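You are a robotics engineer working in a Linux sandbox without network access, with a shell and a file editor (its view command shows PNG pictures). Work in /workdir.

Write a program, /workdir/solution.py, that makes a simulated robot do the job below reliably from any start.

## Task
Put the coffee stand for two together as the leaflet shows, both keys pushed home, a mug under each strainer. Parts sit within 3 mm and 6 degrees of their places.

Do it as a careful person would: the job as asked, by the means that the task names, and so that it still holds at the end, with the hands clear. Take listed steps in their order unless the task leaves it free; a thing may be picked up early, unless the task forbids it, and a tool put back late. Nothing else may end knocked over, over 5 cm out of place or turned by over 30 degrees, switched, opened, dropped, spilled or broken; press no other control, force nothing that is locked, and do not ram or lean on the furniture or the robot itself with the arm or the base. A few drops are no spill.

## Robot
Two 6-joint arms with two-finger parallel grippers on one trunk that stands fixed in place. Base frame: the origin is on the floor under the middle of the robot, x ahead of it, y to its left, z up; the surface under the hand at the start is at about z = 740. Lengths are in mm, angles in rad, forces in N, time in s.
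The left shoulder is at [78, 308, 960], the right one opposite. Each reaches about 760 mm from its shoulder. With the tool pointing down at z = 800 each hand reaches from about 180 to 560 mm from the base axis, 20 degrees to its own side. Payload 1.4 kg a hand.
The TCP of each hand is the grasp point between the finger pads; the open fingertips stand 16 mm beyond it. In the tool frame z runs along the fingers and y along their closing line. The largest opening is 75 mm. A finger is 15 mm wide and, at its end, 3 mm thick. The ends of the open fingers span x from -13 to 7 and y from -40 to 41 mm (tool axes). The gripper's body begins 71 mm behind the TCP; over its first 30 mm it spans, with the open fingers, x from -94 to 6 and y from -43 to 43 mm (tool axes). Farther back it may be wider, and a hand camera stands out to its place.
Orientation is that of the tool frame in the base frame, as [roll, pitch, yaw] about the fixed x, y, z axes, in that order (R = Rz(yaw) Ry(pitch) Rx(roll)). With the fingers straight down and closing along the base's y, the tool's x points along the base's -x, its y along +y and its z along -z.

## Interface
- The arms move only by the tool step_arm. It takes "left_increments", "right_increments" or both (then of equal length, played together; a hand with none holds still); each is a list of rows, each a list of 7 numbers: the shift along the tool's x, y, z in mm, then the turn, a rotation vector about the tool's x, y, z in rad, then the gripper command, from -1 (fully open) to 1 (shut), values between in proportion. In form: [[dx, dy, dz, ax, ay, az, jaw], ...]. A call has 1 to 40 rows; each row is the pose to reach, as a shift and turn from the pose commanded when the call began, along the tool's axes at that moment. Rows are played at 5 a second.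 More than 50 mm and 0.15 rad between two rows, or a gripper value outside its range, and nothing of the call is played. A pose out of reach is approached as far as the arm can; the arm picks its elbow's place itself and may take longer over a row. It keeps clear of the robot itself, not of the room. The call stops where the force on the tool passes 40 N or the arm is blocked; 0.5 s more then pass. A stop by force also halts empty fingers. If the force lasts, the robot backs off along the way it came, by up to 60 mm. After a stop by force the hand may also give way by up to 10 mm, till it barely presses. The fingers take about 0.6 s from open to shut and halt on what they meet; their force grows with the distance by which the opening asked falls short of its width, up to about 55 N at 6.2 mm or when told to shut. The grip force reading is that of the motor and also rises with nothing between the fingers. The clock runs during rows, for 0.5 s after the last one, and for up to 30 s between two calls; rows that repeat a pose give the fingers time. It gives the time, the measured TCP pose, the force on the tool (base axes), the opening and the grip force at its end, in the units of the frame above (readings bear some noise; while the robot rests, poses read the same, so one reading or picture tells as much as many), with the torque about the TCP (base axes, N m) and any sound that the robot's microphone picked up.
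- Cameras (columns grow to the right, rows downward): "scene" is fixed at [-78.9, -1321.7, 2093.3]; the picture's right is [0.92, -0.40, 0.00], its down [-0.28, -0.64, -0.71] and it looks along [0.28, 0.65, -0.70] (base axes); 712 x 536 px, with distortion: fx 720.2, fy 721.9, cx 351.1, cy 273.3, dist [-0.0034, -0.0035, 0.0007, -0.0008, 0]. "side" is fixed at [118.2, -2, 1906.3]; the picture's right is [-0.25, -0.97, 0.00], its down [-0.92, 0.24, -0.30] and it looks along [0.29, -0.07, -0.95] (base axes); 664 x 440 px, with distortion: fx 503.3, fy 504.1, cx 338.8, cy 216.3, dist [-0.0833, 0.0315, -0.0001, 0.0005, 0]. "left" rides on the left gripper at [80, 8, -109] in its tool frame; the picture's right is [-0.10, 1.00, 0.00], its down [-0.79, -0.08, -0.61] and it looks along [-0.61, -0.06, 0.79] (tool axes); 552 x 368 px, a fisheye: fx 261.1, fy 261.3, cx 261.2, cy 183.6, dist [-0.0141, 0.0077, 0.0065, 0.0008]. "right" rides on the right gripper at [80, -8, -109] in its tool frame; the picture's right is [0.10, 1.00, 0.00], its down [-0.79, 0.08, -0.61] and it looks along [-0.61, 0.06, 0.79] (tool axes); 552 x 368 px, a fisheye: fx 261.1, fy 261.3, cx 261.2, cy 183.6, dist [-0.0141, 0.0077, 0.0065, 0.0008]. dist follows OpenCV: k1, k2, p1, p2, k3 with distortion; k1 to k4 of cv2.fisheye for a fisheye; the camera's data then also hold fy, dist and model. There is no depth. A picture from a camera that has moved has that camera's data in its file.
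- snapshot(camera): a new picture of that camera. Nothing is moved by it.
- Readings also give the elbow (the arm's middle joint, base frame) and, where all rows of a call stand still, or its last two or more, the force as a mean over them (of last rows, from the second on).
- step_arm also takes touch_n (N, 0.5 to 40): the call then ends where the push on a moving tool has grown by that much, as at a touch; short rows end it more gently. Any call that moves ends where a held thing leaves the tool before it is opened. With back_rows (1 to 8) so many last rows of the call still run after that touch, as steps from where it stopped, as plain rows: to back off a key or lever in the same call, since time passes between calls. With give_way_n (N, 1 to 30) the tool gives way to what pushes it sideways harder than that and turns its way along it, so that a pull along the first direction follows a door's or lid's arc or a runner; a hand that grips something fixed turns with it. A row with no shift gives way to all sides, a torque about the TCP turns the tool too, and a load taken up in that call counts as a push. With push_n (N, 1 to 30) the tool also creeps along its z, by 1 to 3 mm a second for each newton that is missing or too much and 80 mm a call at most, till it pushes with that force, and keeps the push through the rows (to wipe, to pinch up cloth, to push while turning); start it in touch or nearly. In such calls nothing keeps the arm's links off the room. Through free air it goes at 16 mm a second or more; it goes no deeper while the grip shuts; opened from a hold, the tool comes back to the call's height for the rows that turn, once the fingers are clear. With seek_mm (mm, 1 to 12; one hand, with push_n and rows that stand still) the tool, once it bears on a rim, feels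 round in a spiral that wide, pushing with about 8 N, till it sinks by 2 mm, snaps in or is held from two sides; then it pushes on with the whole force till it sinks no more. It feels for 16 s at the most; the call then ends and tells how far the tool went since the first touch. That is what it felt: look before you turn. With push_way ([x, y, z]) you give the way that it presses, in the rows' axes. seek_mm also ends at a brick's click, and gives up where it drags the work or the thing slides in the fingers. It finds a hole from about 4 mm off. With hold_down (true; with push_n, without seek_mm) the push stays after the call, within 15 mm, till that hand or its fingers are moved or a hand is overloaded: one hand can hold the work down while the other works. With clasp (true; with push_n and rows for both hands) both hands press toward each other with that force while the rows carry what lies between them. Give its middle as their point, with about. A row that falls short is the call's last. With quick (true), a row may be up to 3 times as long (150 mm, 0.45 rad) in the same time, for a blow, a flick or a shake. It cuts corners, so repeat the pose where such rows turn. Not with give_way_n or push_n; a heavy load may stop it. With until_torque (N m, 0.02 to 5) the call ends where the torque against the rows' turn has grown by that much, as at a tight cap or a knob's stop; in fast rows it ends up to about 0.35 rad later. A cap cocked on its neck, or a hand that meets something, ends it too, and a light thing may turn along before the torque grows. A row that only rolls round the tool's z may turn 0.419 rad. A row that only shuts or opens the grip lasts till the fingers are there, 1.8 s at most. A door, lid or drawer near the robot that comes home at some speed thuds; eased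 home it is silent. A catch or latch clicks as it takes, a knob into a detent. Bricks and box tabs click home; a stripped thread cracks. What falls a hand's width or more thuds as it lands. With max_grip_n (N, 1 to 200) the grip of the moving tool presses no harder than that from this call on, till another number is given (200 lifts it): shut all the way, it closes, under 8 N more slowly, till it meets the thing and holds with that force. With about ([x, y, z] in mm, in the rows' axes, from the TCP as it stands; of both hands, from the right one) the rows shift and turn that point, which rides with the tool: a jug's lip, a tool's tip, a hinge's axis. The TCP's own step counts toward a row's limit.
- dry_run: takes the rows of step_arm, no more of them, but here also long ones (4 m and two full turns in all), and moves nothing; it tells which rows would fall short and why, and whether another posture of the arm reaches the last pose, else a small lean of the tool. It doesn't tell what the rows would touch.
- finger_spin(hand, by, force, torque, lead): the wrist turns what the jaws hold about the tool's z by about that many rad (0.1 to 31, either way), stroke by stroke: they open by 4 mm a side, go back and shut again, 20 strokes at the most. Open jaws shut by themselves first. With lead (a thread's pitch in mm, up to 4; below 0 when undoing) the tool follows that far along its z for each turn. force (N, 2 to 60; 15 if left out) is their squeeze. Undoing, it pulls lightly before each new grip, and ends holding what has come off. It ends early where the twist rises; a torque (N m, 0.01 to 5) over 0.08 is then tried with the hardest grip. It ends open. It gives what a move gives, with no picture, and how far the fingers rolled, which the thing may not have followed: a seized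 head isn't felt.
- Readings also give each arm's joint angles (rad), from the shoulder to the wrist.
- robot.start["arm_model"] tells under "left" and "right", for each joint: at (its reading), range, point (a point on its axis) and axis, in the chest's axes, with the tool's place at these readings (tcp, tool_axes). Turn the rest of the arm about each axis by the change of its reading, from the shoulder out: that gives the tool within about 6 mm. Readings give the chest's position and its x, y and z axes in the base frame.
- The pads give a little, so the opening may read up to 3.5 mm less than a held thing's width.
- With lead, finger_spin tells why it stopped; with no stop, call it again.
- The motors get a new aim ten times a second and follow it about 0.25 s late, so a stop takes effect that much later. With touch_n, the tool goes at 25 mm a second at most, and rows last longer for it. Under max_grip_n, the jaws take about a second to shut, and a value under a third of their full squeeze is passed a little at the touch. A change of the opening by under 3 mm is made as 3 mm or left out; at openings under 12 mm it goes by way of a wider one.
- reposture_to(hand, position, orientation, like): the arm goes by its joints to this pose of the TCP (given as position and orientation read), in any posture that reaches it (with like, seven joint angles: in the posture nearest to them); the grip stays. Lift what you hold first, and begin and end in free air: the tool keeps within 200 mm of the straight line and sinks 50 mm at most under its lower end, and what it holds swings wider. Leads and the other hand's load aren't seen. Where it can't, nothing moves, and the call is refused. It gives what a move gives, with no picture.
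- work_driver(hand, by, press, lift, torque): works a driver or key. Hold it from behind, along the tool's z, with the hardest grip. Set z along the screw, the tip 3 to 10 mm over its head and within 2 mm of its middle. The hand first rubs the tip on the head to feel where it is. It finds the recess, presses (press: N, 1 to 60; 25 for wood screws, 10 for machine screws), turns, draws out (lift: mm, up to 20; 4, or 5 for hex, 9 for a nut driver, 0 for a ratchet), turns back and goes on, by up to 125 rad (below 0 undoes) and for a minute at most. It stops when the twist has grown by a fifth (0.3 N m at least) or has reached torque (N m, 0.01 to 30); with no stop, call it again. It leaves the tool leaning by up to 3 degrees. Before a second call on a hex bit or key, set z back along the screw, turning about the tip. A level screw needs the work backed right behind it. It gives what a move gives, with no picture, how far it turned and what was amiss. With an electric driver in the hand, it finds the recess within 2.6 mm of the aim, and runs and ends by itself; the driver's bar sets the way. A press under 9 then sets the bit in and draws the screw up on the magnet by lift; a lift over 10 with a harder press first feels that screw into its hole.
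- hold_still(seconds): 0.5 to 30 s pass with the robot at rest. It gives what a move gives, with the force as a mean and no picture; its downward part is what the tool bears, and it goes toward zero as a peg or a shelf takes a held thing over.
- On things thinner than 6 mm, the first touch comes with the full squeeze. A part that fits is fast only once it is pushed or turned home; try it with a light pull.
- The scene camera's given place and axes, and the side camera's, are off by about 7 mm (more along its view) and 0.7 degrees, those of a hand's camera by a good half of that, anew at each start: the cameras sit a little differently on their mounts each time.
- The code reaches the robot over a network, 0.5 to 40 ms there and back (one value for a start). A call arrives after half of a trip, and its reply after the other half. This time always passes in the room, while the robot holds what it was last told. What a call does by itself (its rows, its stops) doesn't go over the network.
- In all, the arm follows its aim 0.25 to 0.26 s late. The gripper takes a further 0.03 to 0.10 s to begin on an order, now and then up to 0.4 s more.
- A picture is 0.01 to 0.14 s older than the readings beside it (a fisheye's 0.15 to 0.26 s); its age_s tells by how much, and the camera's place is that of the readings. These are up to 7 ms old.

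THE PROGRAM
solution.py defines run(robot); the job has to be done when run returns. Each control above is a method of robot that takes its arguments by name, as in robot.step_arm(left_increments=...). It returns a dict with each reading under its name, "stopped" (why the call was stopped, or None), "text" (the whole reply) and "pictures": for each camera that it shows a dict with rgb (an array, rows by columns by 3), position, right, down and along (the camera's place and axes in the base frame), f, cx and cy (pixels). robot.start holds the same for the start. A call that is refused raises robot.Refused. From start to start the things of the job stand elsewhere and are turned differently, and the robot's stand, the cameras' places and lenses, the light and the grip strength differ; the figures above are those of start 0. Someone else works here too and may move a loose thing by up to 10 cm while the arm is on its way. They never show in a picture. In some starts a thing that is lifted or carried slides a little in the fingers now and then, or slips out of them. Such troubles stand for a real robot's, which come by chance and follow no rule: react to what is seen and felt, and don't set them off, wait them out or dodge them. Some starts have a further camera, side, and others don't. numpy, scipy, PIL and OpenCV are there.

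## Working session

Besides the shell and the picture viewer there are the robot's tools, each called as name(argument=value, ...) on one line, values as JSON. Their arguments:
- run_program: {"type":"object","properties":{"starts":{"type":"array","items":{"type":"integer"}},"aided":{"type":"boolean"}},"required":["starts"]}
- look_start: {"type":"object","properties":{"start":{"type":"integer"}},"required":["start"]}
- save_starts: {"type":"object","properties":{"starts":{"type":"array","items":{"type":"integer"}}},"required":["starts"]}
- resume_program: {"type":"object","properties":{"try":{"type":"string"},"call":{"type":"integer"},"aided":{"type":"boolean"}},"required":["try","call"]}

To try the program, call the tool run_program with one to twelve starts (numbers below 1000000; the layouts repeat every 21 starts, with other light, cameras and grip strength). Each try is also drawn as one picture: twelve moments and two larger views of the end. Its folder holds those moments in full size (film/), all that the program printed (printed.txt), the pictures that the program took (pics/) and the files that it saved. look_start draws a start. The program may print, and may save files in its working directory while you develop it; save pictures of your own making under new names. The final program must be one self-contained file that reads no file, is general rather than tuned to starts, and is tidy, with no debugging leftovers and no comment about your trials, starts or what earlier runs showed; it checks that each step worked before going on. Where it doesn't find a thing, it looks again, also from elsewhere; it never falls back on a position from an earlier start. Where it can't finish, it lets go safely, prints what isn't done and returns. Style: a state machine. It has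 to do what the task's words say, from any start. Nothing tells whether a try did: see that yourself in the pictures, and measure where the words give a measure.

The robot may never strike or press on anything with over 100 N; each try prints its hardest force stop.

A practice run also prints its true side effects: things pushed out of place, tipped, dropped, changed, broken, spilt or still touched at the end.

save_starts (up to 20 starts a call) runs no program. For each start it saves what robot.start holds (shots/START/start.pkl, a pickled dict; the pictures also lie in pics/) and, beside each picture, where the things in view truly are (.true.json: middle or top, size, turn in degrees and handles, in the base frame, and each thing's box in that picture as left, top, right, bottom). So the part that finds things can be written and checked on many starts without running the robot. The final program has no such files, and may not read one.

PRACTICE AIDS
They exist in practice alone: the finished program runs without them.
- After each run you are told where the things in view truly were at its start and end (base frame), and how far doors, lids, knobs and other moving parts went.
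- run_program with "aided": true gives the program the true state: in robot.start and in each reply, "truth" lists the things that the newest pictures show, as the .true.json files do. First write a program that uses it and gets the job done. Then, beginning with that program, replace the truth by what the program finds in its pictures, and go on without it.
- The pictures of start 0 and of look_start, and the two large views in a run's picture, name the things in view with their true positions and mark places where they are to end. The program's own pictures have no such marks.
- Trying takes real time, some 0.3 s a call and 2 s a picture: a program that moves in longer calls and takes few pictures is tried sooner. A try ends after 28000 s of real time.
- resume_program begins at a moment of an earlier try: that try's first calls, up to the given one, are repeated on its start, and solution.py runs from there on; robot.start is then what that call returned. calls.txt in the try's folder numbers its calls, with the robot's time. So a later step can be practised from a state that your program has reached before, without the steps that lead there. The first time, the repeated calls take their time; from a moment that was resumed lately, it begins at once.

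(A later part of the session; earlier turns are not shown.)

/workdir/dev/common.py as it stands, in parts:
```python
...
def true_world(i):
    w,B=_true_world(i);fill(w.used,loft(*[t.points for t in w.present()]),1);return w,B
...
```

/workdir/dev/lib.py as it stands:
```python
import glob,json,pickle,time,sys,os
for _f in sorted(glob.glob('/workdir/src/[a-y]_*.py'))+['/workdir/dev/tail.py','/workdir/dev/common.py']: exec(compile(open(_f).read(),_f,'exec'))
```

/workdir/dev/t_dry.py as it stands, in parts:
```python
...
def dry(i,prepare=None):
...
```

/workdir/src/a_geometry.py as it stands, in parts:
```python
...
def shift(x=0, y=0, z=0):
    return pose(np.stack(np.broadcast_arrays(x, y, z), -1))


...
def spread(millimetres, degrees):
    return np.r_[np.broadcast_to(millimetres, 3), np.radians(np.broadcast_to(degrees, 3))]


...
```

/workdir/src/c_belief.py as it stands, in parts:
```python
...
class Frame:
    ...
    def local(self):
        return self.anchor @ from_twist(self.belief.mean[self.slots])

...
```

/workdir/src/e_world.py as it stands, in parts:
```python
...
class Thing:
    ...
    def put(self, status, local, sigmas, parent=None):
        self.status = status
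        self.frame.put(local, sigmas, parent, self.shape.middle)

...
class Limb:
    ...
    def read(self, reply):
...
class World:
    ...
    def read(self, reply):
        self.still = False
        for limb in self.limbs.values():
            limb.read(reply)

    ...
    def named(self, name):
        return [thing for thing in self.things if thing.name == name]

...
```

```bash
cd /workdir; cat src/e_world.py
```

```text
# ---------------------------------------------------------------------------------------------------- world

class Thing:
    """A part of the stand or a fixture. Its status: missing, fixed, loose, held or fitted."""

    def __init__(self, name, shape, belief):
        self.name, self.shape, self.kind, self.status = name, shape, KINDS.get(name), "missing"
        self.frame, self.confirmed, self.dropped, self.looks = Frame(belief, pose(), np.zeros(6)), False, False, 0
        self.evidence = 0  # how well pictures have borne out which way it is turned
        self.hints, self.decoys = [], []  # poses near which it may well be when it is missing, and where it wasn't
        self.leads, self.searches = [], 0  # its doubtful sightings, and the looks that were taken in search of it

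    def put(self, status, local, sigmas, parent=None):
        self.status = status
        self.frame.put(local, sigmas, parent, self.shape.middle)

    @property
    def pose(self):
        return self.frame.pose

    @property
    def points(self):
        return carry(self.pose, self.shape.skin[:, :3])

    @property
    def rests(self):
        return SAME if not self.kind else self.kind.landings if self.dropped else self.kind.rests

    @property
    def lookalikes(self):
        upsets = self.kind.upsets if self.dropped else ()
        return loft(*[self.kind.lookalikes @ upset for upset in (pose(), *upsets)])

    def lose(self, *hints):
        if self.status == "loose":
            self.decoys.append(self.pose)
        self.hints, self.leads, self.status = list(hints), [], "missing"


class Limb:
    """What is known of one arm: its linkage, its camera, its fingers and what they hold."""

    def __init__(self, belief, hand, reply):
        self.hand, self.held, self.grasp = hand, None, None
        self.linkage = Linkage(belief, hand, np.zeros(6))
        self.fingers = [Thing("finger", shape, belief) for shape in FINGERS]
        self.read(reply)
        mount = inverse(self.reading) @ camera_pose(reply["pictures"][hand])
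        self.camera = Frame(belief, mount, spread((3.5, 2.5, 4.5), 0.4), self.linkage)

    def read(self, reply):
        axes = Rotation.from_euler("xyz", reply[self.hand + "_orientation"]).as_matrix()
        self.reading = pose(reply[self.hand + "_position"], axes)
        self.gap = reply[self.hand + "_finger_gap"]
        self.force = np.array(reply[self.hand + "_contact_force"])
        self.linkage.moved_to(backward(self.hand, self.reading)[0])
        for side, finger in zip(SIDES, self.fingers):
            finger.put("fixed", shift(y=side * self.gap / 2), spread(0.15, 0.1), self.linkage)

    @property
    def pose(self):
        return self.linkage.pose

    def unload(self):
        self.held, self.linkage.load = None, (0.0, np.zeros(3))

    def hand_and_load(self):
        load = [place_balls(self.held.frame.local, self.held.shape.skin)] if self.held else []
        return loft(hand_balls(self.hand, self.gap), *load)

    def balls(self, tool=None, margin=0):
        """The arm as balls, where it is or with its tool at a pose, and with a margin round all but the fingers."""
        angles = self.linkage.true_angles if tool is None else self.linkage.reach(tool)[0]
        balls = place_balls(self.linkage.stance, arm_balls(self.hand, angles, hand_balls(self.hand, self.gap)))
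        balls[len(FINGER_BALLS):, 3] += margin
        return balls


@dataclass
class Sighting:
    merit: float
    pose: np.ndarray
    sigmas: np.ndarray
    fit: Fit


GOOD_FIT = 0.45
WITHIN_REACH = np.any([length(PLAN - waist[:2]) < 840 for waist in WAIST.values()], 0)
AHEAD = length(PLAN - (450, 0)) < 465
FIT_FLOOR = np.diag(spread(0.2, 0.15) ** 2)


class World:
    """The things and the arms as they are believed to be, and how pictures correct that."""

    def __init__(self, reply):
        self.belief = Belief()
        self.limbs = {hand: Limb(self.belief, hand, reply) for hand in HANDS}
        self.cameras = {hand: limb.camera for hand, limb in self.limbs.items()}
        for name, picture in reply["pictures"].items():
            if name not in HANDS:
                self.cameras[name] = Frame(self.belief, camera_pose(picture), spread((4, 4, 7), 0.5))
        self.table, self.used = np.zeros((2, *PLAN.shape[:2]), np.uint8)  # its top, and where the things came
        self.votes, self.things, self.still = np.zeros(PLAN.shape[:2]), [], False

    def read(self, reply):
        self.still = False
        for limb in self.limbs.values():
            limb.read(reply)

    def add(self, name, shape):
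        self.things.append(Thing(name, shape, self.belief))
        return self.things[-1]

    def present(self):
        return [thing for thing in self.things if thing.status != "missing"]

    def named(self, name):
        return [thing for thing in self.things if thing.name == name]

    def missing(self):
        return [thing for thing in self.things if thing.status == "missing" and thing.shape is not LEAFLET]

    def doubtful(self):
        return [thing for thing in self.things if thing.status == "loose" and not thing.confirmed
                and thing.shape is not LEAFLET]

    def holder(self, part):
        return next((limb for limb in self.limbs.values() if limb.held is part), None)

    def add_fixtures(self):
        """Turns the base's frame to the back, and adds the rests that the board, crest and strainers came on."""
        (base,), (leaflet,), (crest,), strainers = map(self.named, ("base", "leaflet", "crest", "strainer"))
        if (base.pose[:3, 3] - [60, 0, 0]) @ base.pose[:3, Y] < 0:
            base.frame.rename(turn(Z, 180))
        if leaflet.status == "missing":
            leaflet.put("fixed", base.pose @ shift(y=270), spread((50, 25, 0), (0, 0, 8)))
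        base.status = leaflet.status = "fixed"
        fill(self.used, loft(*[thing.points for thing in self.present()]), 1)
        self.add("battens", BATTENS).put("fixed", pose(), np.zeros(6), base.frame)
        first, second = (part.pose[:3, 3] for part in strainers)
        rack = pose((first + second) / 2 - [0, 0, 27], rotation(Z, np.arctan2(*(second - first)[1::-1])))
        for name, shape, placed, parts in (("rack", RACK, rack, strainers), ("holder", HOLDER, crest.pose @ shift(z=-4), [crest])):
            fixture = self.add(name, shape)
            fixture.put("fixed", placed, spread((4, 4, 0.5), (0.2, 0.2, 1.5)))
            for part in parts:
                part.put("loose", inverse(placed) @ part.pose, spread((1.5, 1.5, 0.5), (1, 1, 3)), fixture.frame)

    def likely_spot(self, visited):
        """Where to look next for the missing things: at hints, then at leads and round the table in turn."""
        for found, other in itertools.permutations(self.named("strainer")):
            if found.status == "loose" and other.status == "missing" and not self.named("rack"):
                other.hints = list(found.pose @ shift(ENDS * 95))
        hints, leads = [], []
        for thing in self.missing():
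            thing.searches += 1
            hints += [carry(hint, [thing.shape.middle])[0] for hint in thing.hints]
            leads += [(lead.merit, carry(lead.pose, [thing.shape.middle])[0]) for lead in thing.leads]
        leads = [spot for _, spot in sorted(leads, key=lambda lead: -lead[0])] * (len(visited) % 2)
        fresh = [spot for spot in hints + leads
                 if (cdist([spot], visited) < 30).sum() <= (spot[Z] > TABLE + 60) + len(visited) // 14]
        middle = np.mean(hints[:1] or [thing.pose[:3, 3] for thing in self.present()] or [(400, 0, 0)], 0)
        table = PLAN[cv2.erode(self.table | (length(PLAN - (450, 0)) < 200), np.ones((12, 12))) > 0]
        table = np.c_[table, np.full(len(table), TABLE + 20)]
        promise = np.minimum(cdist(table, visited).min(1), 200) - 0.25 * length((table - middle)[:, :2])
        return fresh[0] if fresh else table[promise.argmax()]

    def hold(self, limb, part, grasp):
        """Notes that a hand has shut on a part, which lines that up with the pads."""
        if self.holder(part):
            self.holder(part).unload()
        astray = to_twist(inverse(limb.pose) @ part.pose @ grasp.tools)
        local = from_twist(astray * [1, 0, 1, 0, 1, 0]) @ inverse(grasp.tools)
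        limb.held, limb.grasp, limb.linkage.load = part, grasp, (part.kind.mass, carry(local, [part.shape.middle])[0])
        part.put("held", local, spread(0.5, 0.8 if part.kind.snug else 1.5), limb.linkage)

    def loosen(self, part, share=1.0):
        """Allows for a part's having slid or turned between the pads, which leave flat faces little room to tilt."""
        tilt = 0.6 if part.kind.snug else 2
        part.frame.shake(share * spread((3, 0.7, 3), (tilt, 5, tilt)), inverse(part.frame.local)[:3, 3])

    def in_plain_sight(self, view, thing):
        """Whether most of a thing's outline should show in a view."""
        relative = inverse(view.frame.pose) @ thing.pose
        outline = thing.shape.edges[facing(thing.shape.edges, relative)[0]]
        shown = visible_edges(view, thing.shape, relative, self.blockers(view.frame)(thing), 0.05)
        return facing(shown, relative)[0].sum() > 0.5 * len(outline)

    @staticmethod
    def close(view, shape, placed):
        return view.fisheye and apart(placed, view.frame.pose)[0] < 330 + shape.radius

    def judge(self, view, thing, fit):
        """Confirms a loose thing that fits from near by. One that doesn't fit is doubted, and then given up."""
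        close = self.close(view, thing.shape, thing.pose)
        if fit.quality < GOOD_FIT:
            if (close or not view.fisheye) and thing.shape is not LEAFLET and self.in_plain_sight(view, thing):
                if close or not thing.confirmed:
                    thing.lose(thing.pose)
                thing.confirmed, thing.looks = False, 0
        elif close and not thing.confirmed and fit.points > 20:
            worth = merit(view, thing.shape, thing.pose, fit, self.blockers(view.frame)(thing), 1)
            rival = self.spot(view, thing) if thing.dropped or fit.quality < 0.6 else None
            if rival and rival.merit > worth + 0.04:
                self.adopt(view, thing, rival)
            elif worth < (0.25 if fit.quality < 0.66 else 0.06) and thing.shape is not LEAFLET:
                thing.lose()
            else:
                if thing.kind:
                    self.turn_right(view, thing)
                thing.confirmed = not thing.kind or thing.evidence > 10

    def lift(self, part):
        """How far a part has to rise to be clear of what it rests on or in."""
        raised = part.status == "loose" and part.name == "board" and part.pose[Z, 3] > TABLE + 100
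        return 55 if raised else {"strainer": 84, "crest": 30}.get(part.name, 24)

    def berths(self, thing):
        """The poses that a strainer can have in its rack, or the crest in its holder."""
        if thing.name == "strainer" and self.named("rack"):
            return flat(self.named("rack")[0].pose @ shift(ENDS * 47.5, 0, 27)[:, None] @ ALL_ROUND)
        if thing.name == "crest" and self.named("holder"):
            return self.named("holder")[0].pose @ shift(z=4) @ BOTH_WAYS
        return SAME[:0]

    def stops(self, part):
        """Where a part can be put down for a while: a strainer or the crest in a berth, others on the table.

        One that was dropped may also be laid down there in any way in which it might have landed.
        """
        others = [thing for thing in self.present() if thing is not part and thing.status != "held"]
        own, rests = self.berths(part), part.kind.landings[len(part.kind.rests):] if part.dropped else SAME[:0]
        if part.name == "strainer":
            scene = Scene([thing for thing in others if thing.name != "rack"])
            own = own[scene.clearance(place_balls(own, part.shape.skin)).min(1) > 4]
        elif not len(own):
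            rests = loft(part.kind.rests[[0] * (1 + len(rests) // 2)], rests)
        if not len(rests):
            return own
        free = self.table & cv2.dilate(self.used, np.ones((35, 35)))
        for corners in [carry(thing.pose, thing.shape.corners) for thing in others] + TRUNK.solids:
            fill(free, corners, 0)
        room = cv2.distanceTransform(free, cv2.DIST_L2, 5) * CELL
        near = np.min([length(PLAN - waist[:2]) for waist in WAIST.values()], 0) < 540
        spots = RANDOM.permutation(PLAN[(room > 40) & near])[:8000]
        rests = shift(*-carry(rests, [part.shape.middle])[:, 0, :2].T) @ rests
        stops = shift(*spots.T, TABLE) @ turn(Z, RANDOM.uniform(0, 360, len(spots))) @ RANDOM.choice(rests, len(spots))
        rows, columns = cells(carry(stops, part.shape.skin[::3, :3])).T
        return loft(own, stops[room[rows, columns].min(0) > 28][:260 + 140 * part.dropped])

    def blockers(self, camera):
        """Everything that can hide something from a camera frame, as a function of the thing that is looked at."""
        solids, balls, extra = self.present(), [], [(TRUNK, pose())]
        for limb in self.limbs.values():
            if camera is limb.camera:
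                solids += limb.fingers
                extra.append((PALM, limb.pose))
                balls.append(limb.balls()[-14:-3])
            else:
                balls.append(limb.balls() + [0, 0, 0, 3])
        placed = {thing: (thing.shape, thing.pose) for thing in solids}
        return lambda target: Blockers([item for thing, item in placed.items() if thing is not target] + extra,
                                       loft(*balls))

    def relative(self, view, thing):
        """A thing's pose in the camera's frame, and how a twist of it there depends on the belief."""
        placed = thing.pose
        rows = adjoint(inverse(placed)) @ (thing.frame.jacobian() - view.frame.jacobian())
        return inverse(view.frame.pose) @ placed, rows

    def observe(self, view, things):
        """Fits these things to a picture and learns from it. Gives the fits of those that should show."""
        before = self.belief.mean.copy(), self.belief.covariance.copy()
        for _ in range(3):
            blockers, camera = self.blockers(view.frame), inverse(view.frame.pose)
            shown = {thing: visible_edges(view, thing.shape, camera @ thing.pose, blockers(thing), 3)
                     for thing in things}
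            shown = {thing: edges for thing, edges in sorted(shown.items(), key=lambda item: -len(item[1]))
                     if len(edges) >= 12}
            resting = {thing: edges for thing, edges in shown.items() if thing.status != "held"}
            guessed = self.align(view, resting)
            blockers = self.blockers(view.frame)
            fits = {thing: self.measure(view, thing, blockers(thing)) for thing in shown}
            agreeing = sum(fits[thing].points for thing in resting if fits[thing].quality > GOOD_FIT)
            if not guessed or agreeing > 0.5 * sum(map(len, resting.values())):
                return fits
            self.belief.mean, self.belief.covariance = (values.copy() for values in before)
        blockers = self.blockers(view.frame)
        return {thing: self.measure(view, thing, blockers(thing)) for thing in shown if thing not in resting}

    def align(self, view, shown):
        """Where the camera's pose is still rough, matches all things at once. Tells whether it did."""
        if not shown:
            return False
        anchor = min(shown, key=lambda thing: np.trace(self.belief.about(self.relative(view, thing)[1])[:3, :3]))
        relative, rows = self.relative(view, anchor)
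        edges = Edges.joined([edges.moved(inverse(anchor.pose) @ thing.pose) for thing, edges in shown.items()])
        rates, covariance = pixel_rates(view, edges.points, relative).reshape(-1, 6), self.belief.about(rows)
        normal = rates.T @ rates / len(edges)
        if np.trace(normal @ covariance) < 4 ** 2:
            return False
        self.belief.learn(rows, normal, normal @ search(view, edges, relative, covariance), FIT_FLOOR)
        return True

    def measure(self, view, thing, blockers):
        relative, rows = self.relative(view, thing)
        covariance = self.belief.about(rows) + FIT_FLOOR
        edges = visible_edges(view, thing.shape, relative, blockers, 3)
        fit = fit_edges(view, thing.shape, relative, covariance, blockers, search(view, edges, relative, covariance))
        if fit.quality > GOOD_FIT and len(edges) > 3:
            self.belief.learn(rows, fit.information, fit.pull, roughness(edges.points, inverse(relative)[:3, 3]))
        return fit

    def map_table(self, view):
        """Adds a view's votes on where the table's top is, the steeper ones counting more, and redraws the plan of it."""
        eye = view.frame.pose[:3, 3]
        steepness = 1 / (1 + (length(PLAN - eye[:2]) / max(1, eye[Z] - TABLE)) ** 2)
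        votes = (view.likeness["table"] - 0.35) * self.unexplained(view, self.present())
        self.votes += view.from_above(np.float32(votes), TABLE) * steepness * (1 if view.fisheye else 2)
        wood = cv2.morphologyEx(np.uint8((self.votes > 0.02) & WITHIN_REACH), cv2.MORPH_OPEN, np.ones((9, 9)))
        if wood.any():
            patches = cv2.connectedComponents(wood)[1]
            kept = [np.bincount(patches[wood > 0]).argmax(), *np.unique(patches[(wood > 0) & AHEAD])]
            wood = np.uint8(np.isin(patches, kept))
            self.table = cv2.fillConvexPoly(wood, cv2.convexHull(cv2.findNonZero(wood)), 1)

    def unexplained(self, view, known):
        """The pixels that neither these things nor the robot account for."""
        mask = np.ones(view.rgb.shape[:2], np.uint8)
        solids = [carry(thing.pose, corners) for thing in known for corners in thing.shape.solids[:thing.shape.clear]]
        for limb in self.limbs.values():
            if view.frame is limb.camera:
                solids += [carry(finger.pose, corners) for finger in limb.fingers for corners in finger.shape.solids]
                solids.append(carry(limb.pose, PALM.corners))
            else:
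                solids += [row[:3] + (row[3] + 10) * np.r_[np.eye(3), -np.eye(3)] for row in limb.balls()]
        for corners in solids + TRUNK.solids * (not view.fisheye):
            pixels = view.pixels(carry(inverse(view.frame.pose), corners))
            if view.shows(pixels).any():
                cv2.fillConvexPoly(mask, cv2.convexHull(pixels.round().astype(np.int32)), 0)
        return mask

    def spot(self, view, thing):
        """The best sighting in a picture of a thing that is taken for missing, or None if it has too little merit."""
        known = [other for other in self.present() if other is not thing and not (thing.dropped and other.shape is BASE)]
        shape, blockers, mask = thing.shape, self.blockers(view.frame)(thing), self.unexplained(view, known)
        likeness, sightings = view.likeness[shape.colour] * mask, []
        area = cv2.erode(self.table, np.ones((7, 7))) if thing.kind else self.table
        poses = loft(resting(shape, thing.rests, view, likeness, area), self.berths(thing))
        scores = showing(view, shape, poses, likeness, 5)
        play = spread((5, 5, 5), (1, 1, 6)) if thing.name == "board" else spread((5, 5, 0.4), (0.2, 0.2, 6))
        guesses = [(placed, play, 1) for placed in distinct(shape, poses, scores, 8, 100)]
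        if thing.dropped and view.fisheye and guesses:
            seeds = distinct(shape, poses, scores, 24, 40)
            guesses += [(placed, spread(4, 6), 0.9) for placed in leaning(shape, seeds, view, likeness)]
        decoys = [decoy for other in self.named(thing.name) for decoy in other.decoys if not self.close(view, shape, decoy)]
        for placed, play, share in guesses:
            placed, fit = settle(view, shape, placed, play, blockers)
            likely = placed[:2, Y] @ placed[:2, 3] > 0 if shape is LEAFLET else area[tuple(cells(placed[:, 3]))]
            if fit.quality > GOOD_FIT and likely and all(apart(decoy, placed)[0] > 25 for decoy in decoys):
                share *= max(0.8 * thing.dropped, grounding(view, shape, placed, blockers))
                sigmas = play * [12, 12, 1, 1, 1, 1] + thing.dropped * spread((0, 0, 3), (3, 3, 0))
                sightings.append(Sighting(share * merit(view, shape, placed, fit, blockers, mask), placed, sigmas, fit))
        for hint in thing.hints if view.fisheye else ():
            placed, fit = settle(view, shape, hint, spread((7, 7, 3), (4, 4, 8)), blockers)
            if fit.quality > GOOD_FIT and fit.points > 30 and not self.taken(thing, placed):
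                worth = 0.8 * merit(view, shape, placed, fit, blockers, 1)
                sightings.append(Sighting(worth, placed, spread((9, 9, 3), 4), fit))
        best = max(sightings, key=lambda one: one.merit * (1 + 0.3 * self.close(view, shape, one.pose)), default=None)
        if best and best.merit > max(0.25, 0.42 - 0.008 * thing.searches):
            return best
        thing.leads += [best] if best and best.merit > 0.15 else []
        return None

    def adopt(self, view, thing, sighting):
        """Takes a thing to lie as it was sighted, until further looks confirm that or not."""
        thing.put("loose", sighting.pose, sighting.sigmas)
        self.belief.learn(self.relative(view, thing)[1], sighting.fit.information, np.zeros(6), FIT_FLOOR)
        thing.confirmed, thing.looks, thing.evidence = False, 0, 0

    def taken(self, thing, placed):
        """Whether another thing of the same kind is known to be at a pose."""
        return any(other.name == thing.name and other is not thing and apart(other.pose, placed)[0] < 15
                   for other in self.present())

    def turn_right(self, view, thing, trust=0):
        """Turns a thing to that one of its lookalike poses which the pictures bear out best."""
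        blockers, turns = self.blockers(view.frame)(thing), thing.lookalikes
        support, edge_map = np.zeros(len(turns)), view.edge_map(3) - view.clutter
        for index, placed in enumerate(inverse(view.frame.pose) @ thing.pose @ turns):
            edges = visible_edges(view, thing.shape, placed, blockers, 0.3)
            pixels, normals, steps = view.project(edges, placed)
            support[index] = steps @ view.pick(edge_map, view.direction(normals), pixels)
        trust += min(thing.evidence, {"held": np.inf, "loose": 25}.get(thing.status, 0))
        best = support.argmax() if support.max() > support[0] + trust else 0
        if apart(turns[best], pose())[1] > 7:
            frame, thing.evidence = thing.frame, 0
            thing.put(thing.status, frame.local @ turns[best], spread((3, 3, 1), (0.5, 0.5, 4)), frame.parent)
            self.measure(view, thing, blockers)
        thing.evidence += max(0, support[best] - support[apart(turns[best], turns)[1] > 20].max(initial=-np.inf))


def roughness(points, eye):
    """The covariance that a fit of these edge points has at best. A small thing's distance and turn show poorly."""
    middle, scatter = points.mean(0), np.cov(points.T) + np.eye(3)
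    depth = 0.4 * (middle - eye) / np.sqrt(np.trace(scatter))
    floor, change = FIT_FLOOR.copy(), adjoint(pose(middle))
    floor[:3, :3] += np.outer(depth, depth)
    floor[3:, 3:] += 0.3 ** 2 * np.linalg.inv(np.trace(scatter) * np.eye(3) - scatter)
    return change @ floor @ change.T


def settle(view, shape, placed, sigmas, blockers):
    """Fits a shape near a pose, without learning from it."""
    relative, covariance = inverse(view.frame.pose) @ placed, pivoted(placed, shape.middle, sigmas)
    start = search(view, visible_edges(view, shape, relative, blockers, 3), relative, covariance)
    fit = fit_edges(view, shape, relative, covariance, blockers, start)
    return placed @ from_twist(fit.twist), fit


def merit(view, shape, placed, fit, blockers, unexplained):
    """How strongly a view bears out a fitted shape, by its edges and its colour."""
    camera, points = view.frame.pose, carry(placed, shape.body)
    pixels = view.pixels(carry(inverse(camera), points))
    seen = view.shows(pixels) & ~blockers.hide(camera[:3, 3], points)
    if not seen.any():
        return 0
    colour = view.pick((view.likeness[shape.colour] * unexplained)[None], 0, pixels[seen]).mean()
    return np.sqrt(seen.mean()) * fit.quality * min(1, colour / (0.35 if shape is MUG else 0.6))


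def grounding(view, shape, placed, blockers):
    """How much of the table's colour shows round a shape's outline."""
    relative = inverse(view.frame.pose) @ placed
    edges = visible_edges(view, shape, relative, blockers, 3)
    outline, normals, _ = view.project(edges[facing(edges, relative)[0]], relative)
    ground = view.likeness["table"] + view.likeness["teak"] * (shape is STRAINER)
    return min(1, 0.2 + view.pick(ground[None], 0, outline + 5 * normals).mean() / 0.35) if len(outline) else 0
```

```bash
cd /workdir; cat dev/t_dry.py; cat dev/sm.py; cat dev/lg.sh
```

```text
# t_dry.py [starts] : the state machine on an exact fake robot, looks stubbed; FROM=name starts at that step
exec(open('/workdir/dev/lib.py').read())
from types import SimpleNamespace as NS
Assembly.enter,Assembly.plan=_enter,_plan
class Fake:
    class Refused(Exception): pass
    def __init__(s,start): s.start=start;s.r={k:v for k,v in start.items() if k!='pictures'};s.n=0;s.width={h:0 for h in HANDS}
    def step_arm(s,**k):
        h='left' if 'left_increments' in k else 'right';rows=np.array(k[h+'_increments']);s.n+=1
        P=from_twist(np.r_[np.zeros((1,6)),rows[:,:6]]);d,a=apart(P[:-1],P[1:]);assert len(rows)<=40 and d.max()<50 and a.max()<8.6,(len(rows),d.max(),a.max())
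        T=pose(s.r[h+'_position'],Rotation.from_euler('xyz',s.r[h+'_orientation']).as_matrix())@P[-1]
        s.r[h+'_position']=T[:3,3];s.r[h+'_orientation']=Rotation.from_matrix(T[:3,:3]).as_euler('xyz')
        s.r[h+'_finger_gap']=max((1-rows[-1,6])*37.5,s.width[h]);return dict(s.r,stopped=None,text='')
def look(m,camera,fingers=False):
    m.robot.looks+=1;return NS(fits={t:NS(quality=.8) for t in m.world.present()},frame=m.world.cameras[camera],fisheye=camera in HANDS)
def press(a,goal,way,point,*x,**k): a.glide(goal);a.settle(goal,.1);return 0
_ci=Assembly.close_in
def close_in(m,hand,grasp,target): m.robot.width[hand]=0;_ci(m,hand,grasp,target);m.robot.width[hand]=29 if m.part.status=='fitted' else grasp.widths-.5
def enter(m,state):
    n=state.__name__
    if n in ('fetch','hand_over','set_down','drive','inspect','recover','give_up') : m.txt+=' '+(f'{m.part.name}:{m.move.hand[0]}{m.move.grasp.widths:.0f}({m.move.cost:.0f})' if n=='fetch' else n)
    try: return state()
    except Trouble as e: m.txt+=f' [{n}: {e}]';raise
    except Exception: m.txt+='\n'+traceback.format_exc()[-500:];raise
Assembly.look,Arm.press,Assembly.close_in,Assembly.enter,Assembly.PATIENCE=look,press,close_in,enter,6
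import io,contextlib
def dry(i,prepare=None):
    t0=time.time();s=pickle.load(open(f'/workdir/shots/{i}/start.pkl','rb'));r=Fake(s);r.looks=0;m=Assembly(r);w,B=true_world(i);m.txt=''
    m.world=w;m.base=w.named('base')[0];m.arms={h:Arm(r,w,h) for h in HANDS}
    for t in w.things: t.confirmed=True
    for seat in m.seats if os.environ.get('FROM') else ():
        if seat.kind.name==os.environ['FROM']: break
        seat.part=next(t for t in w.named(seat.kind.name) if t.status=='loose');seat.part.put('fitted',seat.local,spread(.3,.1),m.base.frame)
    if prepare: prepare(m)
    o=io.StringIO()
    with contextlib.redirect_stdout(o): m.run(m.choose)
    print(i,f'{time.time()-t0:.0f}s {r.n}c {r.looks}l',m.txt,'|',[l for l in o.getvalue().splitlines() if not l.startswith('Trouble')] or '',flush=True)
if __name__=='__main__' and sys.argv[0].endswith('t_dry.py'):
    for i in (map(int,sys.argv[1:]) if sys.argv[1:] else range(20)): dry(i)
# sm.py run [starts] : one line of states per start
import sys,glob,re
run=int(sys.argv[1]);AB=dict(survey='',locate='L',choose='',fetch='f',carry='',set_down='D',hand_over='H',bring='b',line_up='',insert='i',feed='e',release='r',drive='V',check='',recover='',inspect='INSPECT',reopen='o',give_up='GIVEUP')
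for d in sorted(glob.glob(f'/workdir/runs/{run:03d}_*'),key=lambda d:int(d.split('start')[1])):
    s=d.split('start')[1]
    if sys.argv[2:] and s not in sys.argv[2:]: continue
    out=s+':';new=True
    for l in open(d+'/log.txt'):
        m=re.match(r'STATE #(\d+) t=\S+ real=\S+ (\w+) ?(\w*)',l)
        if m:
            if m[2]=='fetch' and new: out+=f' {m[3][:3]}{m[1]}';new=False
            out+=AB.get(m[2],m[2])
            if m[2] in('check','recover'): new=True
        elif l.startswith('TROUBLE'): out+='<'+''.join(w[:4].capitalize() for w in l.split()[1:] if w not in('the','its','in','to','a','into','with'))+'>'
        elif 'heard:' in l: out+='*'+l.split('heard:')[1].split()[0].strip(',')+'*'
        elif l.startswith('END'): out+=' '+l.strip()
        elif re.match(r'\w+Error',l): out+=' '+l.strip()[:60]
    print(out)
#!/bin/bash
# lg.sh run_start from to [all]
d=$(ls -d /workdir/runs/$(printf %03d ${1%_*})_start${1#*_}); awk -v a=$2 -v b=$3 -v all=$4 '{ if (match($0,/#[0-9]+/)) n=substr($0,RSTART+1,RLENGTH-1)+0; if (n>=a && n<=b && (all || $0 !~ /^  #/)) print }' $d/log.txt | grep -v "^!! None | [a-z]* joints allow a turn about the tool's z of: \[[-0-9., ]*\]$" | sed -E 's/ +/ /g; s/\[ /[/g; s/ \]/]/g; s/ base \[[-0-9., ]*\] [-0-9.]*$//' | cut -c1-${W:-200}
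```

```bash
cd /workdir; cat src/f_parts.py; sed -n 150,282p src/g_plan.py
```

```text
# ---------------------------------------------------------------------------------------------------- parts

@dataclass
class Grasps:
    """Poses of the tool in a part's frame. Each has the width that it holds, the opening to come with, a cost,
    and for each of the EXITS whether the open hand gets clear of the part that way."""
    tools: np.ndarray
    widths: np.ndarray
    openings: np.ndarray
    costs: np.ndarray
    exits: np.ndarray

    def __getitem__(self, chosen):
        return Grasps(*(values[chosen] for values in vars(self).values()))

    def __add__(self, other):
        return Grasps(*map(np.concatenate, zip(vars(self).values(), vars(other).values())))

    def __len__(self):
        return len(self.tools)


EXITS = np.array([rotation(Y, np.radians(angle))[:, Z] * -way for way in (58, 38) for angle in (0, 35, 70, -35)])


def pinches(frames, width, opening, cost=0.0, depths=(0,), tilts=np.arange(0, 360, 5)):
    """Grasps that close along the y axes of some frames, from all round, with their middles so far along the pads."""
    tilt, roll, depth = grid(tilts, (0, 180), depths)
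    tools = flat(flat(frames)[:, None] @ (turn(Y, tilt) @ turn(Z, roll) @ shift(1.5, 0, -depth)))
    costs = np.add.outer(np.broadcast_to(cost, len(flat(frames))), 0.06 * (depth - min(depths))).ravel()
    ones = np.ones(len(tools))
    return Grasps(tools, width * ones, opening * ones, costs, np.ones((len(tools), len(EXITS)), bool))


def keeping_off(shape, least, grasps):
    """Those grasps in which the shut hand leaves a shape at least so much room."""
    balls = place_balls(grasps.tools, hand_balls("left", grasps.widths))
    return grasps[(shape.distance(balls[..., :3]) - balls[..., 3]).min(1) > least]


def board_pinches(height, depths, cost):
    """Grasps of the top board: between its holes, at its ends, and beside its holes."""
    return (pinches(shift(z=height) @ CROSSWISE, 40, 60, cost, depths)
            + pinches(shift(ENDS * 125.5, 0, height) @ CROSSWISE, 65, 75, cost + 1.5, depths)
            + pinches(shift(*grid(ENDS * CUP_X, ENDS * 46, [height])), 18, 42, cost + 1.5, depths))


@dataclass(eq=False)
class Kind:
    """A kind of part."""
    name: str
    shape: Shape
    mass: float              # in kg
    rests: np.ndarray        # how it may lie over the table's top; the usual way comes first
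    twins: np.ndarray        # the turns that leave it the same
    lookalikes: np.ndarray   # the turns that leave it nearly the same
    entry: tuple             # where it sets out for its seat, in its own frame
    engagement: float        # how far it still has to go when it meets the seat's rim
    candidates: Grasps
    snug: bool = False       # whether its seat guides it
    host: str = "base"       # the part that its seat goes by
    short: float = 0         # how far from home the fingers have to leave it
    allowance: float = 3     # how far from its place it may be measured
    falls: tuple = ()        # stacks of turns with which it may land when it is dropped
    upsets: tuple = ()       # the turns that are then hard to tell from one another

    @cached_property
    def landings(self):
        """How it may lie over the table's top after a drop."""
        turns = np.concatenate([SAME[:0], *map(flat, self.falls)])
        return loft(self.rests, shift(z=-carry(turns, self.shape.corners)[..., Z].min(1)) @ turns)

    @cached_property
    def grasps(self):
        return self.free(self.candidates)

    def free(self, candidates):
        """Those grasps whose open hand can come in clear of the part."""
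        def clear(grasps, offset, least):
            balls = place_balls(grasps.tools @ pose(offset), hand_balls("left", grasps.openings))
            room = self.shape.distance(balls[..., :3]) - balls[..., 3]
            return (room.min(1) > least) & (room[:, len(FINGER_BALLS):].min(1) > 8)

        kept = []
        for some in np.array_split(np.arange(len(candidates)), len(candidates) // 500 + 1):
            grasps = candidates[some]
            grasps = grasps[clear(grasps, (0, 0, 0), 1.8)]
            for index, way in enumerate(EXITS):
                for share, least in ((1, 10), (0.2, 1.8), (0.5, 1.8)):
                    left = np.flatnonzero(grasps.exits[:, index])
                    grasps.exits[left, index] = clear(grasps[left], share * way, least)
            kept.append(grasps[grasps.exits.any(1)])
        return sum(kept[1:], kept[0])

    def slanted(self, count):
        """Random grasps of narrow places that meet them at a slant. A light part turns into line as the fingers shut."""
        grasps = self.candidates[RANDOM.choice(np.flatnonzero(self.candidates.widths < 23), count)]
        steps = RANDOM.uniform(-1, 1, (count, 6)) * spread((3, 0, 3), (36, 5, 36))
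        slants = np.degrees(length(steps[:, 3:]))
        return replace(grasps, tools=grasps.tools @ shift(z=12) @ from_twist(steps) @ shift(z=-12.5),
                       openings=grasps.widths + 16 + 0.4 * slants, costs=grasps.costs + 1 + slants / 8)


ALL_ROUND = turn(Z, np.arange(0, 360, 15))
BOTH_WAYS = turn(Z, [0, 180])
CROSSWISE = turn(Z, 90)
FROM_ABOVE = np.arange(120, 241, 5)
POST_HOLDS = np.arange(40, 190, 24)
GRIP_HOLDS = shift(0, [-60, -72], 83.3)[:, None] @ turn(Y, np.arange(0, 180, 10)) @ CROSSWISE
ENDS = np.array(SIDES)
SAME = pose()[None]
ANY_WAY = turn(Z, np.arange(0, 360, 5))
OVER = turn(X, 180)
KINDS = {kind.name: kind for kind in (
    Kind("dish", DISH, 0.06, rests=SAME, twins=ALL_ROUND, lookalikes=SAME, entry=(0, 0, 22), engagement=5,
         candidates=pinches(shift(z=14) @ ALL_ROUND[:12], 70, 75, 0, (8, 12))
         + pinches(ALL_ROUND @ shift(0, 33, 13), 4, 26, 1.5, (10,), FROM_ABOVE)
         + pinches(ALL_ROUND @ shift(0, 33, 14.3), 4, 24, 2.5, (13,), FROM_ABOVE)
         + pinches(shift(z=5) @ ALL_ROUND[:12], 69, 75, 3, (8,), np.arange(-40, 41, 10)),
         falls=(OVER,), upsets=(shift(z=16) @ OVER,)),
    Kind("mug", MUG, 0.08, rests=SAME, twins=SAME, lookalikes=ANY_WAY, entry=(0, 0, 30), engagement=12,
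         candidates=keeping_off(Shape("blue", MUG_HANDLE), 4,
                                pinches(shift(z=[38, 50])[:, None] @ ALL_ROUND[:12], 56, 74)
                                + pinches(shift(z=38) @ ALL_ROUND[:12], 56, 74, 1.5, (9,), np.arange(0, 360, 10))
                                + pinches(ALL_ROUND @ shift(0, 26.5, 56), 4, 26, 1.5, (6,), FROM_ABOVE)
                                + pinches(ALL_ROUND[::2] @ shift(26, 0, 31) @ turn(X, 90), 62, 75, 4, (0,), np.arange(230, 311, 10))),
         allowance=2.3, falls=(turn(Y, 90) @ turn(Z, [-58, 58, 100, -100, 180]), OVER), upsets=(shift(z=62) @ OVER,)),
    Kind("post", POST, 0.12, rests=shift(z=9) @ turn(Y, [-90]), twins=BOTH_WAYS,
         lookalikes=shift(z=[0, 215, 234]) @ turn(X, [0, 180, 180]), entry=(0, 0, 36), engagement=20,
         candidates=pinches(shift(z=POST_HOLDS), 50, 68, np.abs(POST_HOLDS - 112) / 120, (10, 13))
         + pinches(shift(z=POST_HOLDS) @ CROSSWISE, 18, 45, np.abs(POST_HOLDS - 112) / 120),
         snug=True, falls=(turn(X, 90),)),
    Kind("board", BOARD, 0.18, rests=shift(z=[0, 12]), twins=SAME, lookalikes=BOTH_WAYS, entry=(0, 0, 55), engagement=39,
         candidates=board_pinches(7, (4, 8, 13), 0) + board_pinches(9.5, (13,), 1.2), snug=True),
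    Kind("key", KEY, 0.01, rests=SAME, twins=SAME, lookalikes=BOTH_WAYS, entry=(-27, 0, 0), engagement=13,
         candidates=pinches(shift([-16, -20], 0, 12), 18, 36, [0, 0.2], (6, 10))
         + pinches(shift(-16, 0, 12) @ turn(Z, [-42, 42]), 24, 42, 1.5, (6, 10))
         + pinches(shift(-15, 0, 15) @ turn(Z, [-56, -30, 30, 56]), 24, 40, 2.5, (11,), FROM_ABOVE)
         + pinches(shift(z=5) @ CROSSWISE, 48, 66, 2, (12, 14))
         + pinches(shift(-16, 0, 10) @ turn(X, 90), 20, 38, 2, (8, 11))
         + keeping_off(KEY, -1, pinches(shift(4, 0, 7), 8, 28, 0.7, (10, 13))),
         snug=True, host="post", short=17, allowance=1.8, falls=(turn(X, [90, 180, 270]), turn(Y, -90)),
         upsets=tuple(shift(z=10) @ turn(X, [90, 180, 270]) @ shift(z=-10))),
    Kind("crest", CREST, 0.02, rests=shift(z=[4]), twins=BOTH_WAYS, lookalikes=SAME, entry=(0, 0, 25), engagement=12,
         candidates=pinches(shift([0, -20, 20, -32, 32], 0, [54, 48, 48, 34, 34]), 8, 30, [0, 0.2, 0.2, 0.5, 0.5], (0, 7))
         + pinches(shift(z=32) @ turn(X, 90), 64, 75, 3, (12.5, 14)),
         snug=True, host="board", falls=(turn(X, 90),)),
    Kind("strainer", STRAINER, 0.03, rests=shift(z=[27]), twins=SAME, lookalikes=ANY_WAY, entry=(0, 0, 82), engagement=40,
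         candidates=keeping_off(STRAINER, -1, pinches(GRIP_HOLDS, 14, 36, 0, (6,), np.arange(0, 360, 10))
                                + pinches(GRIP_HOLDS[1], 14, 36, 2, (12.5,), np.arange(0, 360, 10))
                                + pinches(shift(z=36) @ ALL_ROUND[:12:2], 57, 75, 5, (6,), np.arange(-100, 101, 10))),
         host="board", allowance=2.5, falls=(turn(Y, 69) @ turn(Z, [28, 152]), turn(X, 189.5))))}

# In the frame of a key's seat: pinches of its head against the tenon. They lean, so that the inner fingertip is
# over the blade and the outer one low on the head. They begin wide open and farther out, so that the inner finger
# stays by the tenon while the outer one pushes.
PINCH_LINE = shift(6, 0, 22.5) @ turn(Y, -9)
KEY_PINCHES = pinches(PINCH_LINE @ shift(-15) @ CROSSWISE, 30.7, 46, 0, (13,), np.arange(100, 261, 10))
KEY_PINCHES.costs += 2 * (1 + KEY_PINCHES.tools[:, Z, Z])
KEY_REACHES = replace(KEY_PINCHES, tools=pose(-17.5 * PINCH_LINE[:3, X]) @ KEY_PINCHES.tools,
                      openings=np.full(len(KEY_PINCHES), 75.0))

# The leaflet's steps: each part's seat in the frame of the base, whose y axis points to the back.
FOOT, SHELF = 13.0, 222.0
STEPS = (
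    ("dish", shift(ENDS * CUP_X, 0, 28)),
    ("mug", shift(ENDS * CUP_X, 0, 32.5) @ turn(Z, -90)),
    ("post", shift(ENDS * POST_X, 0, FOOT)),
    ("board", shift(z=[SHELF - 14])),
    ("key", BOTH_WAYS @ shift(-POST_X, 0, SHELF)),
    ("crest", shift(0, [CREST_Y], SHELF - 12)),
    ("strainer", shift(ENDS * CUP_X, 0, SHELF - 70)))
            grasps = self.kind.slanted(30000)
            tools, linkage = self.part.pose @ grasps.tools, self.world.limbs[hand].linkage
            near = np.flatnonzero(linkage.reach(tools)[1] > 0)[:4000]
            costs = posture_costs(linkage, self.scene, tools[near], hand_balls(hand, grasps.openings[near]))
            found += self.kind.free(grasps[near[np.isfinite(costs)]])
            if len(found) > 300:
                break
        return found

    def costs(self, placements, way, wanted=True):
        """For each placement, hand and grasp: the cost of coming in open and of leaving along a way, or back."""
        result = np.full((len(placements), 2, len(self.grasps)), np.inf, np.float32)
        for side, hand in enumerate(HANDS):
            linkage = self.world.limbs[hand].linkage
            place, index = np.nonzero(np.broadcast_to(wanted, result.shape)[:, side])
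            tools = placements[place] @ self.grasps.tools[index]
            ways, worst = np.broadcast_to(way, (len(placements), 3))[place], np.zeros(len(place))
            left = np.flatnonzero(linkage.reach(tools)[1] > 0)
            shut = [(share, self.grasps.widths) for share in (1, 0, 0.4) if np.any(way)]
            for share, gaps in [(0, self.grasps.openings), *shut]:
                balls = hand_balls(hand, gaps[index[left]])
                cost = posture_costs(linkage, self.scene, pose(share * ways[left]) @ tools[left], balls)
                worst[left] = np.maximum(worst[left], cost)
                left = left[np.isfinite(cost)]
            leaving = exit_costs(linkage, self.scene, tools[left], self.grasps[index[left]])[0]
            result[place[left], side, index[left]] = np.maximum(worst[left], leaving)
        return result + np.float32(self.grasps.costs)

    def cheapest(self, costs, goals, ending):
        total = costs + self.taking
        goal, side, grasp = np.unravel_index(total.argmin(), total.shape)
        return Move(total.min(), HANDS[side], self.grasps[grasp], ending, goals[goal])

    def plan(self, seats, stops, stop_first=False):
        """The first move, or None. Stops are places where the part can be put down and taken anew."""
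        twins = self.kind.twins[:1] if len(self.kind.twins) > 2 else self.kind.twins
        seats = flat(seats[:, None] @ self.kind.twins)
        ways = seats[:, :3, :3] @ self.kind.entry
        direct = self.costs(seats, ways, shortlist(self.taking, 300 if len(twins) < len(self.kind.twins) else 9999))
        best = self.cheapest(direct + (np.inf if stop_first else 0), seats, "seat")
        if best.cost <= self.taking.min() + self.STOP + 3.5:
            return best if np.isfinite(best.cost) else None
        some = slice(None, None, len(self.kind.twins) // len(twins))
        to_go = self.costs(seats[some], ways[some]).min(0)
        moves = [] if stop_first else [best, self.hand_over(self.taking, to_go)[0]]
        for extra in (0, 250):
            if extra:
                to_go = np.minimum(to_go, self.hand_over(np.zeros(to_go.shape), to_go, 120)[1])
            via = self.by_stops(stops, to_go, extra)
            moves += [self.cheapest(via, stops, "stop")] if len(stops) else []
            if extra:
                onward = np.minimum(via.min(0, initial=np.inf), np.inf if stop_first else to_go)
                moves.append(self.hand_over(self.taking, onward)[0])
            if any(np.isfinite(move.cost) for move in moves):
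                return min(moves, key=lambda move: move.cost)
        return None

    def by_stops(self, stops, to_go, extra):
        """For each stop, hand and grasp: the cost of putting the part down there and going on, by more stops or not."""
        wanted = shortlist(self.taking, 70) | shortlist(to_go, 70) | shortlist(np.zeros(to_go.shape), extra)
        stopping = self.costs(stops, (0, 0, self.world.lift(self.part)), wanted)
        for _ in range(3):
            via = stopping + (stopping + to_go).min((1, 2))[:, None, None] + self.STOP
            to_go = np.minimum(to_go, via.min(0, initial=np.inf))
        return via

    def hand_over(self, so_far, to_go, count=40):
        """The cheapest move that passes the part, in the air, from grasps with these costs so far to grasps with
        these still to go; and for each giving grasp the cost of going on in that way."""
        best, grasps, onward = Move(np.inf, "", None, "hand", None), self.grasps, np.full(to_go.shape, np.inf)
        spots = shift(*grid((300, 380), (-110, 0, 110), (1000, 1080)))
        goals = spots[RANDOM.integers(len(spots), size=300)] @ pose(axes=Rotation.random(300, RANDOM).as_matrix())
        goals = goals @ pose(-self.kind.shape.middle)
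        goals = goals[self.scene.clearance(place_balls(goals, self.kind.shape.skin)).min(1) > 25]
        for side, hand in enumerate(HANDS):
            givers, takers = np.flatnonzero(shortlist(so_far[side], count)), np.flatnonzero(shortlist(to_go[1 - side], 40))
            if not len(givers) or not len(takers):
                continue
            giving = place_balls(grasps.tools[givers], hand_balls(hand, grasps.openings[givers]))
            taking = place_balls(grasps.tools[takers], hand_balls(OTHER[hand], grasps.openings[takers]))
            gaps = np.array([gap_between(balls, taking) for balls in giving])
            wanted = np.zeros(to_go.shape, bool)
            wanted[side, givers], wanted[1 - side, takers] = gaps.max(1) > 10, gaps.max(0) > 10
            costs = self.costs(goals, (0, 0, 0), wanted)
            total = ((costs[:, side] + so_far[side])[:, givers, None] + self.HAND_OVER
                     + (costs[:, 1 - side] + to_go[1 - side])[:, None, takers]
                     + np.where(gaps > 10, 20 / gaps.clip(1, 40), np.inf))
            onward[side, givers] = total.min((0, 2))
            for index in np.argsort(total, None)[:200]:
                goal, giver, taker = np.unravel_index(index, total.shape)
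                move = Move(total.flat[index], hand, grasps[givers[giver]], "hand", goals[goal], grasps[takers[taker]])
                if move.cost < best.cost and self.arms_apart(move):
                    best = move
        return best, onward

    def arms_apart(self, move):
        """Whether the arms keep clear of each other while the one comes in for a part and the other leaves it."""
        def balls(hand, grasp, share):
            linkage = self.world.limbs[hand].linkage
            angles = linkage.reach(move.goal @ grasp.tools @ pose(share * EXITS[grasp.exits.argmax()]))[0]
            return place_balls(linkage.stance, arm_balls(hand, angles, hand_balls(hand, grasp.openings)))

        for first, second in ((0, 0), (0, 0.5), (0, 1), (0.5, 0), (1, 0)):
            giving, taking = balls(move.hand, move.grasp, first), balls(OTHER[move.hand], move.taker, second)
            rest = len(FINGER_BALLS)
            if gap_between(giving, taking) < 10 or gap_between(giving[rest:], taking[rest:]) < 30:
                return False
        return True


def gap_between(balls, others):
    """The least gap between some balls and each stack of others."""
    gaps = cdist(others[..., :3].reshape(-1, 3), balls[:, :3]) - balls[:, 3]
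    return (gaps.min(1).reshape(others.shape[:-1]) - others[..., 3]).min(-1)


def vantages(world, hand, scene, points, beside=None):
    """Poses of the tool, best first, from which its camera shows some points; if asked, across another's view."""
    limb, middle, size = world.limbs[hand], points.mean(0), length(np.ptp(points, axis=0))
    yaw, pitch, roll, way = grid(np.arange(0, 360, 20), (0, 20, 40, 60, 80), (-90, -45, 0, 45, 90), (50, 100, 160, 230))
    tools = pointing(middle, yaw, pitch, roll) @ shift(-35, 0, -way)
    in_hand = hand_balls(hand, 75.0) + [0, 0, 0, 12]
    costs = posture_costs(limb.linkage, scene, tools, in_hand) + np.abs(way - 50 - size / 4) / 60
    eyes = (tools @ limb.camera.local)[:, :3, 3]
    sights = unit(eyes - middle)
    costs += 2 * np.abs(sights[:, Z] - (0.8 if beside is None else 0.5)) + RANDOM.random(len(costs)) * 0.7
    if beside is not None:
        costs += 4 * np.abs(sights @ unit(beside - middle)) ** 2
    best = np.argsort(costs)[:min(60, np.isfinite(costs).sum())]
    shapes = Scene(world.present()).shapes
    blockers, points = Blockers(shapes, world.limbs[OTHER[hand]].balls()), RANDOM.permutation(points)[:60]
    hidden = np.array([blockers.hide(eyes[index], points + 25 * sights[index]).mean() for index in best])
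    return tools[best[np.argsort(costs[best] + 5 * hidden)]]
```

```bash
cd /workdir; export OMP_NUM_THREADS=1; cat > dev/t_mug.py <<'EOF'
# t_mug.py mode starts : a mug has to be seated anew with the board on
import os,sys
os.environ['FROM']='crest'
exec(open('/workdir/dev/t_dry.py').read())
mode=sys.argv[1]
def prepare(m):
    seats=[s for s in m.seats if s.kind.name=='mug'];seat=seats[K]
    m.seats=[s for s in m.seats if s.part];m.inspections=set()
    part=seat.part;seat.part=None
    if mode=='near': part.put('loose',seat.local@shift(3,0,0),spread(.3,.1),m.base.frame)
    else:
        w2,_=true_world(I);part.put('loose',w2.named('mug')[K].pose,spread(.3,.1))
for I in map(int,sys.argv[2:]):
    for K in (0,1): dry(I,prepare)
EOF
(timeout 560 python3 dev/t_mug.py near 0 1 2 3 4 5 6 7 8 9 10 11 > tmp/mug_near.txt 2>&1 &) ; timeout 560 python3 dev/t_mug.py far 0 1 2 3 4 5 6 7 8 9 10 11 > tmp/mug_far.txt 2>&1; cut -c1-260 tmp/mug_near.txt; echo; cut -c1-260 tmp/mug_far.txt
```

```text
0 33s 43c 11l  mug:l4(18) set_down [choose: no way to bring a mug to its place] recover [choose: no way to bring a mug to its place] give_up | ['Not done: mug']
0 26s 42c 11l  mug:r4(17) set_down [choose: no way to bring a mug to its place] recover [choose: no way to bring a mug to its place] give_up | ['Not done: mug']
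1 25s 43c 11l  mug:r4(17) set_down [choose: no way to bring a mug to its place] recover [choose: no way to bring a mug to its place] give_up | ['Not done: mug']
1 25s 41c 11l  mug:l4(17) set_down [choose: no way to bring a mug to its place] recover [choose: no way to bring a mug to its place] give_up | ['Not done: mug']
2 28s 43c 11l  mug:l4(17) set_down [choose: no way to bring a mug to its place] recover [choose: no way to bring a mug to its place] give_up | ['Not done: mug']
2 26s 42c 11l  mug:l4(17) set_down [choose: no way to bring a mug to its place] recover [choose: no way to bring a mug to its place] give_up | ['Not done: mug']
3 25s 44c 11l  mug:l4(18) set_down [choose: no way to bring a mug to its place] recover [choose: no way to bring a mug to its place] give_up | ['Not done: mug']
3 24s 40c 11l  mug:l4(17) set_down [choose: no way to bring a mug to its place] recover [choose: no way to bring a mug to its place] give_up | ['Not done: mug']
4 27s 40c 11l  mug:l4(17) set_down [choose: no way to bring a mug to its place] recover [choose: no way to bring a mug to its place] give_up | ['Not done: mug']

0 18s 8c 6l  [choose: no way to bring a mug to its place] recover [choose: no way to bring a mug to its place] give_up | ['Not done: mug']
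0 9s 8c 6l  [choose: no way to bring a mug to its place] recover [choose: no way to bring a mug to its place] give_up | ['Not done: mug']
1 9s 8c 6l  [choose: no way to bring a mug to its place] recover [choose: no way to bring a mug to its place] give_up | ['Not done: mug']
1 8s 8c 6l  [choose: no way to bring a mug to its place] recover [choose: no way to bring a mug to its place] give_up | ['Not done: mug']
2 11s 6c 6l  [choose: no way to bring a mug to its place] recover [choose: no way to bring a mug to its place] give_up | ['Not done: mug']
2 11s 9c 6l  [choose: no way to bring a mug to its place] recover [choose: no way to bring a mug to its place] give_up | ['Not done: mug']
3 13s 9c 6l  [choose: no way to bring a mug to its place] recover [choose: no way to bring a mug to its place] give_up | ['Not done: mug']
3 10s 8c 6l  [choose: no way to bring a mug to its place] recover [choose: no way to bring a mug to its place] give_up | ['Not done: mug']
4 13s 8c 6l  [choose: no way to bring a mug to its place] recover [choose: no way to bring a mug to its place] give_up | ['Not done: mug']
4 10s 8c 6l  [choose: no way to bring a mug to its place] recover [choose: no way to bring a mug to its place] give_up | ['Not done: mug']
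5 12s 9c 6l  [choose: no way to bring a mug to its place] recover [choose: no way to bring a mug to its place] give_up | ['Not done: mug']
5 7s 9c 6l  [choose: no way to bring a mug to its place] recover [choose: no way to bring a mug to its place] give_up | ['Not done: mug']
6 15s 10c 6l  [choose: no way to bring a mug to its place] recover [choose: no way to bring a mug to its place] give_up | ['Not done: mug']
6 6s 9c 6l  [choose: no way to bring a mug to its place] recover [choose: no way to bring a mug to its place] give_up | ['Not done: mug']
7 8s 7c 6l  [choose: no way to bring a mug to its place] recover [choose: no way to bring a mug to its place] give_up | ['Not done: mug']
7 8s 8c 6l  [choose: no way to bring a mug to its place] recover [choose: no way to bring a mug to its place] give_up | ['Not done: mug']
8 13s 9c 6l  [choose: no way to bring a mug to its place] recover [choose: no way to bring a mug to its place] give_up | ['Not done: mug']
8 12s 6c 6l  [choose: no way to bring a mug to its place] recover [choose: no way to bring a mug to its place] give_up | ['Not done: mug']
9 9s 7c 6l  [choose: no way to bring a mug to its place] recover [choose: no way to bring a mug to its place] give_up | ['Not done: mug']
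9 8s 8c 6l  [choose: no way to bring a mug to its place] recover [choose: no way to bring a mug to its place] give_up | ['Not done: mug']
10 11s 6c 6l  [choose: no way to bring a mug to its place] recover [choose: no way to bring a mug to its place] give_up | ['Not done: mug']
10 12s 8c 6l  [choose: no way to bring a mug to its place] recover [choose: no way to bring a mug to its place] give_up | ['Not done: mug']
11 17s 8c 6l  [choose: no way to bring a mug to its place] recover [choose: no way to bring a mug to its place] give_up | ['Not done: mug']
11 16s 8c 6l  [choose: no way to bring a mug to its place] recover [choose: no way to bring a mug to its place] give_up | ['Not done: mug']
```

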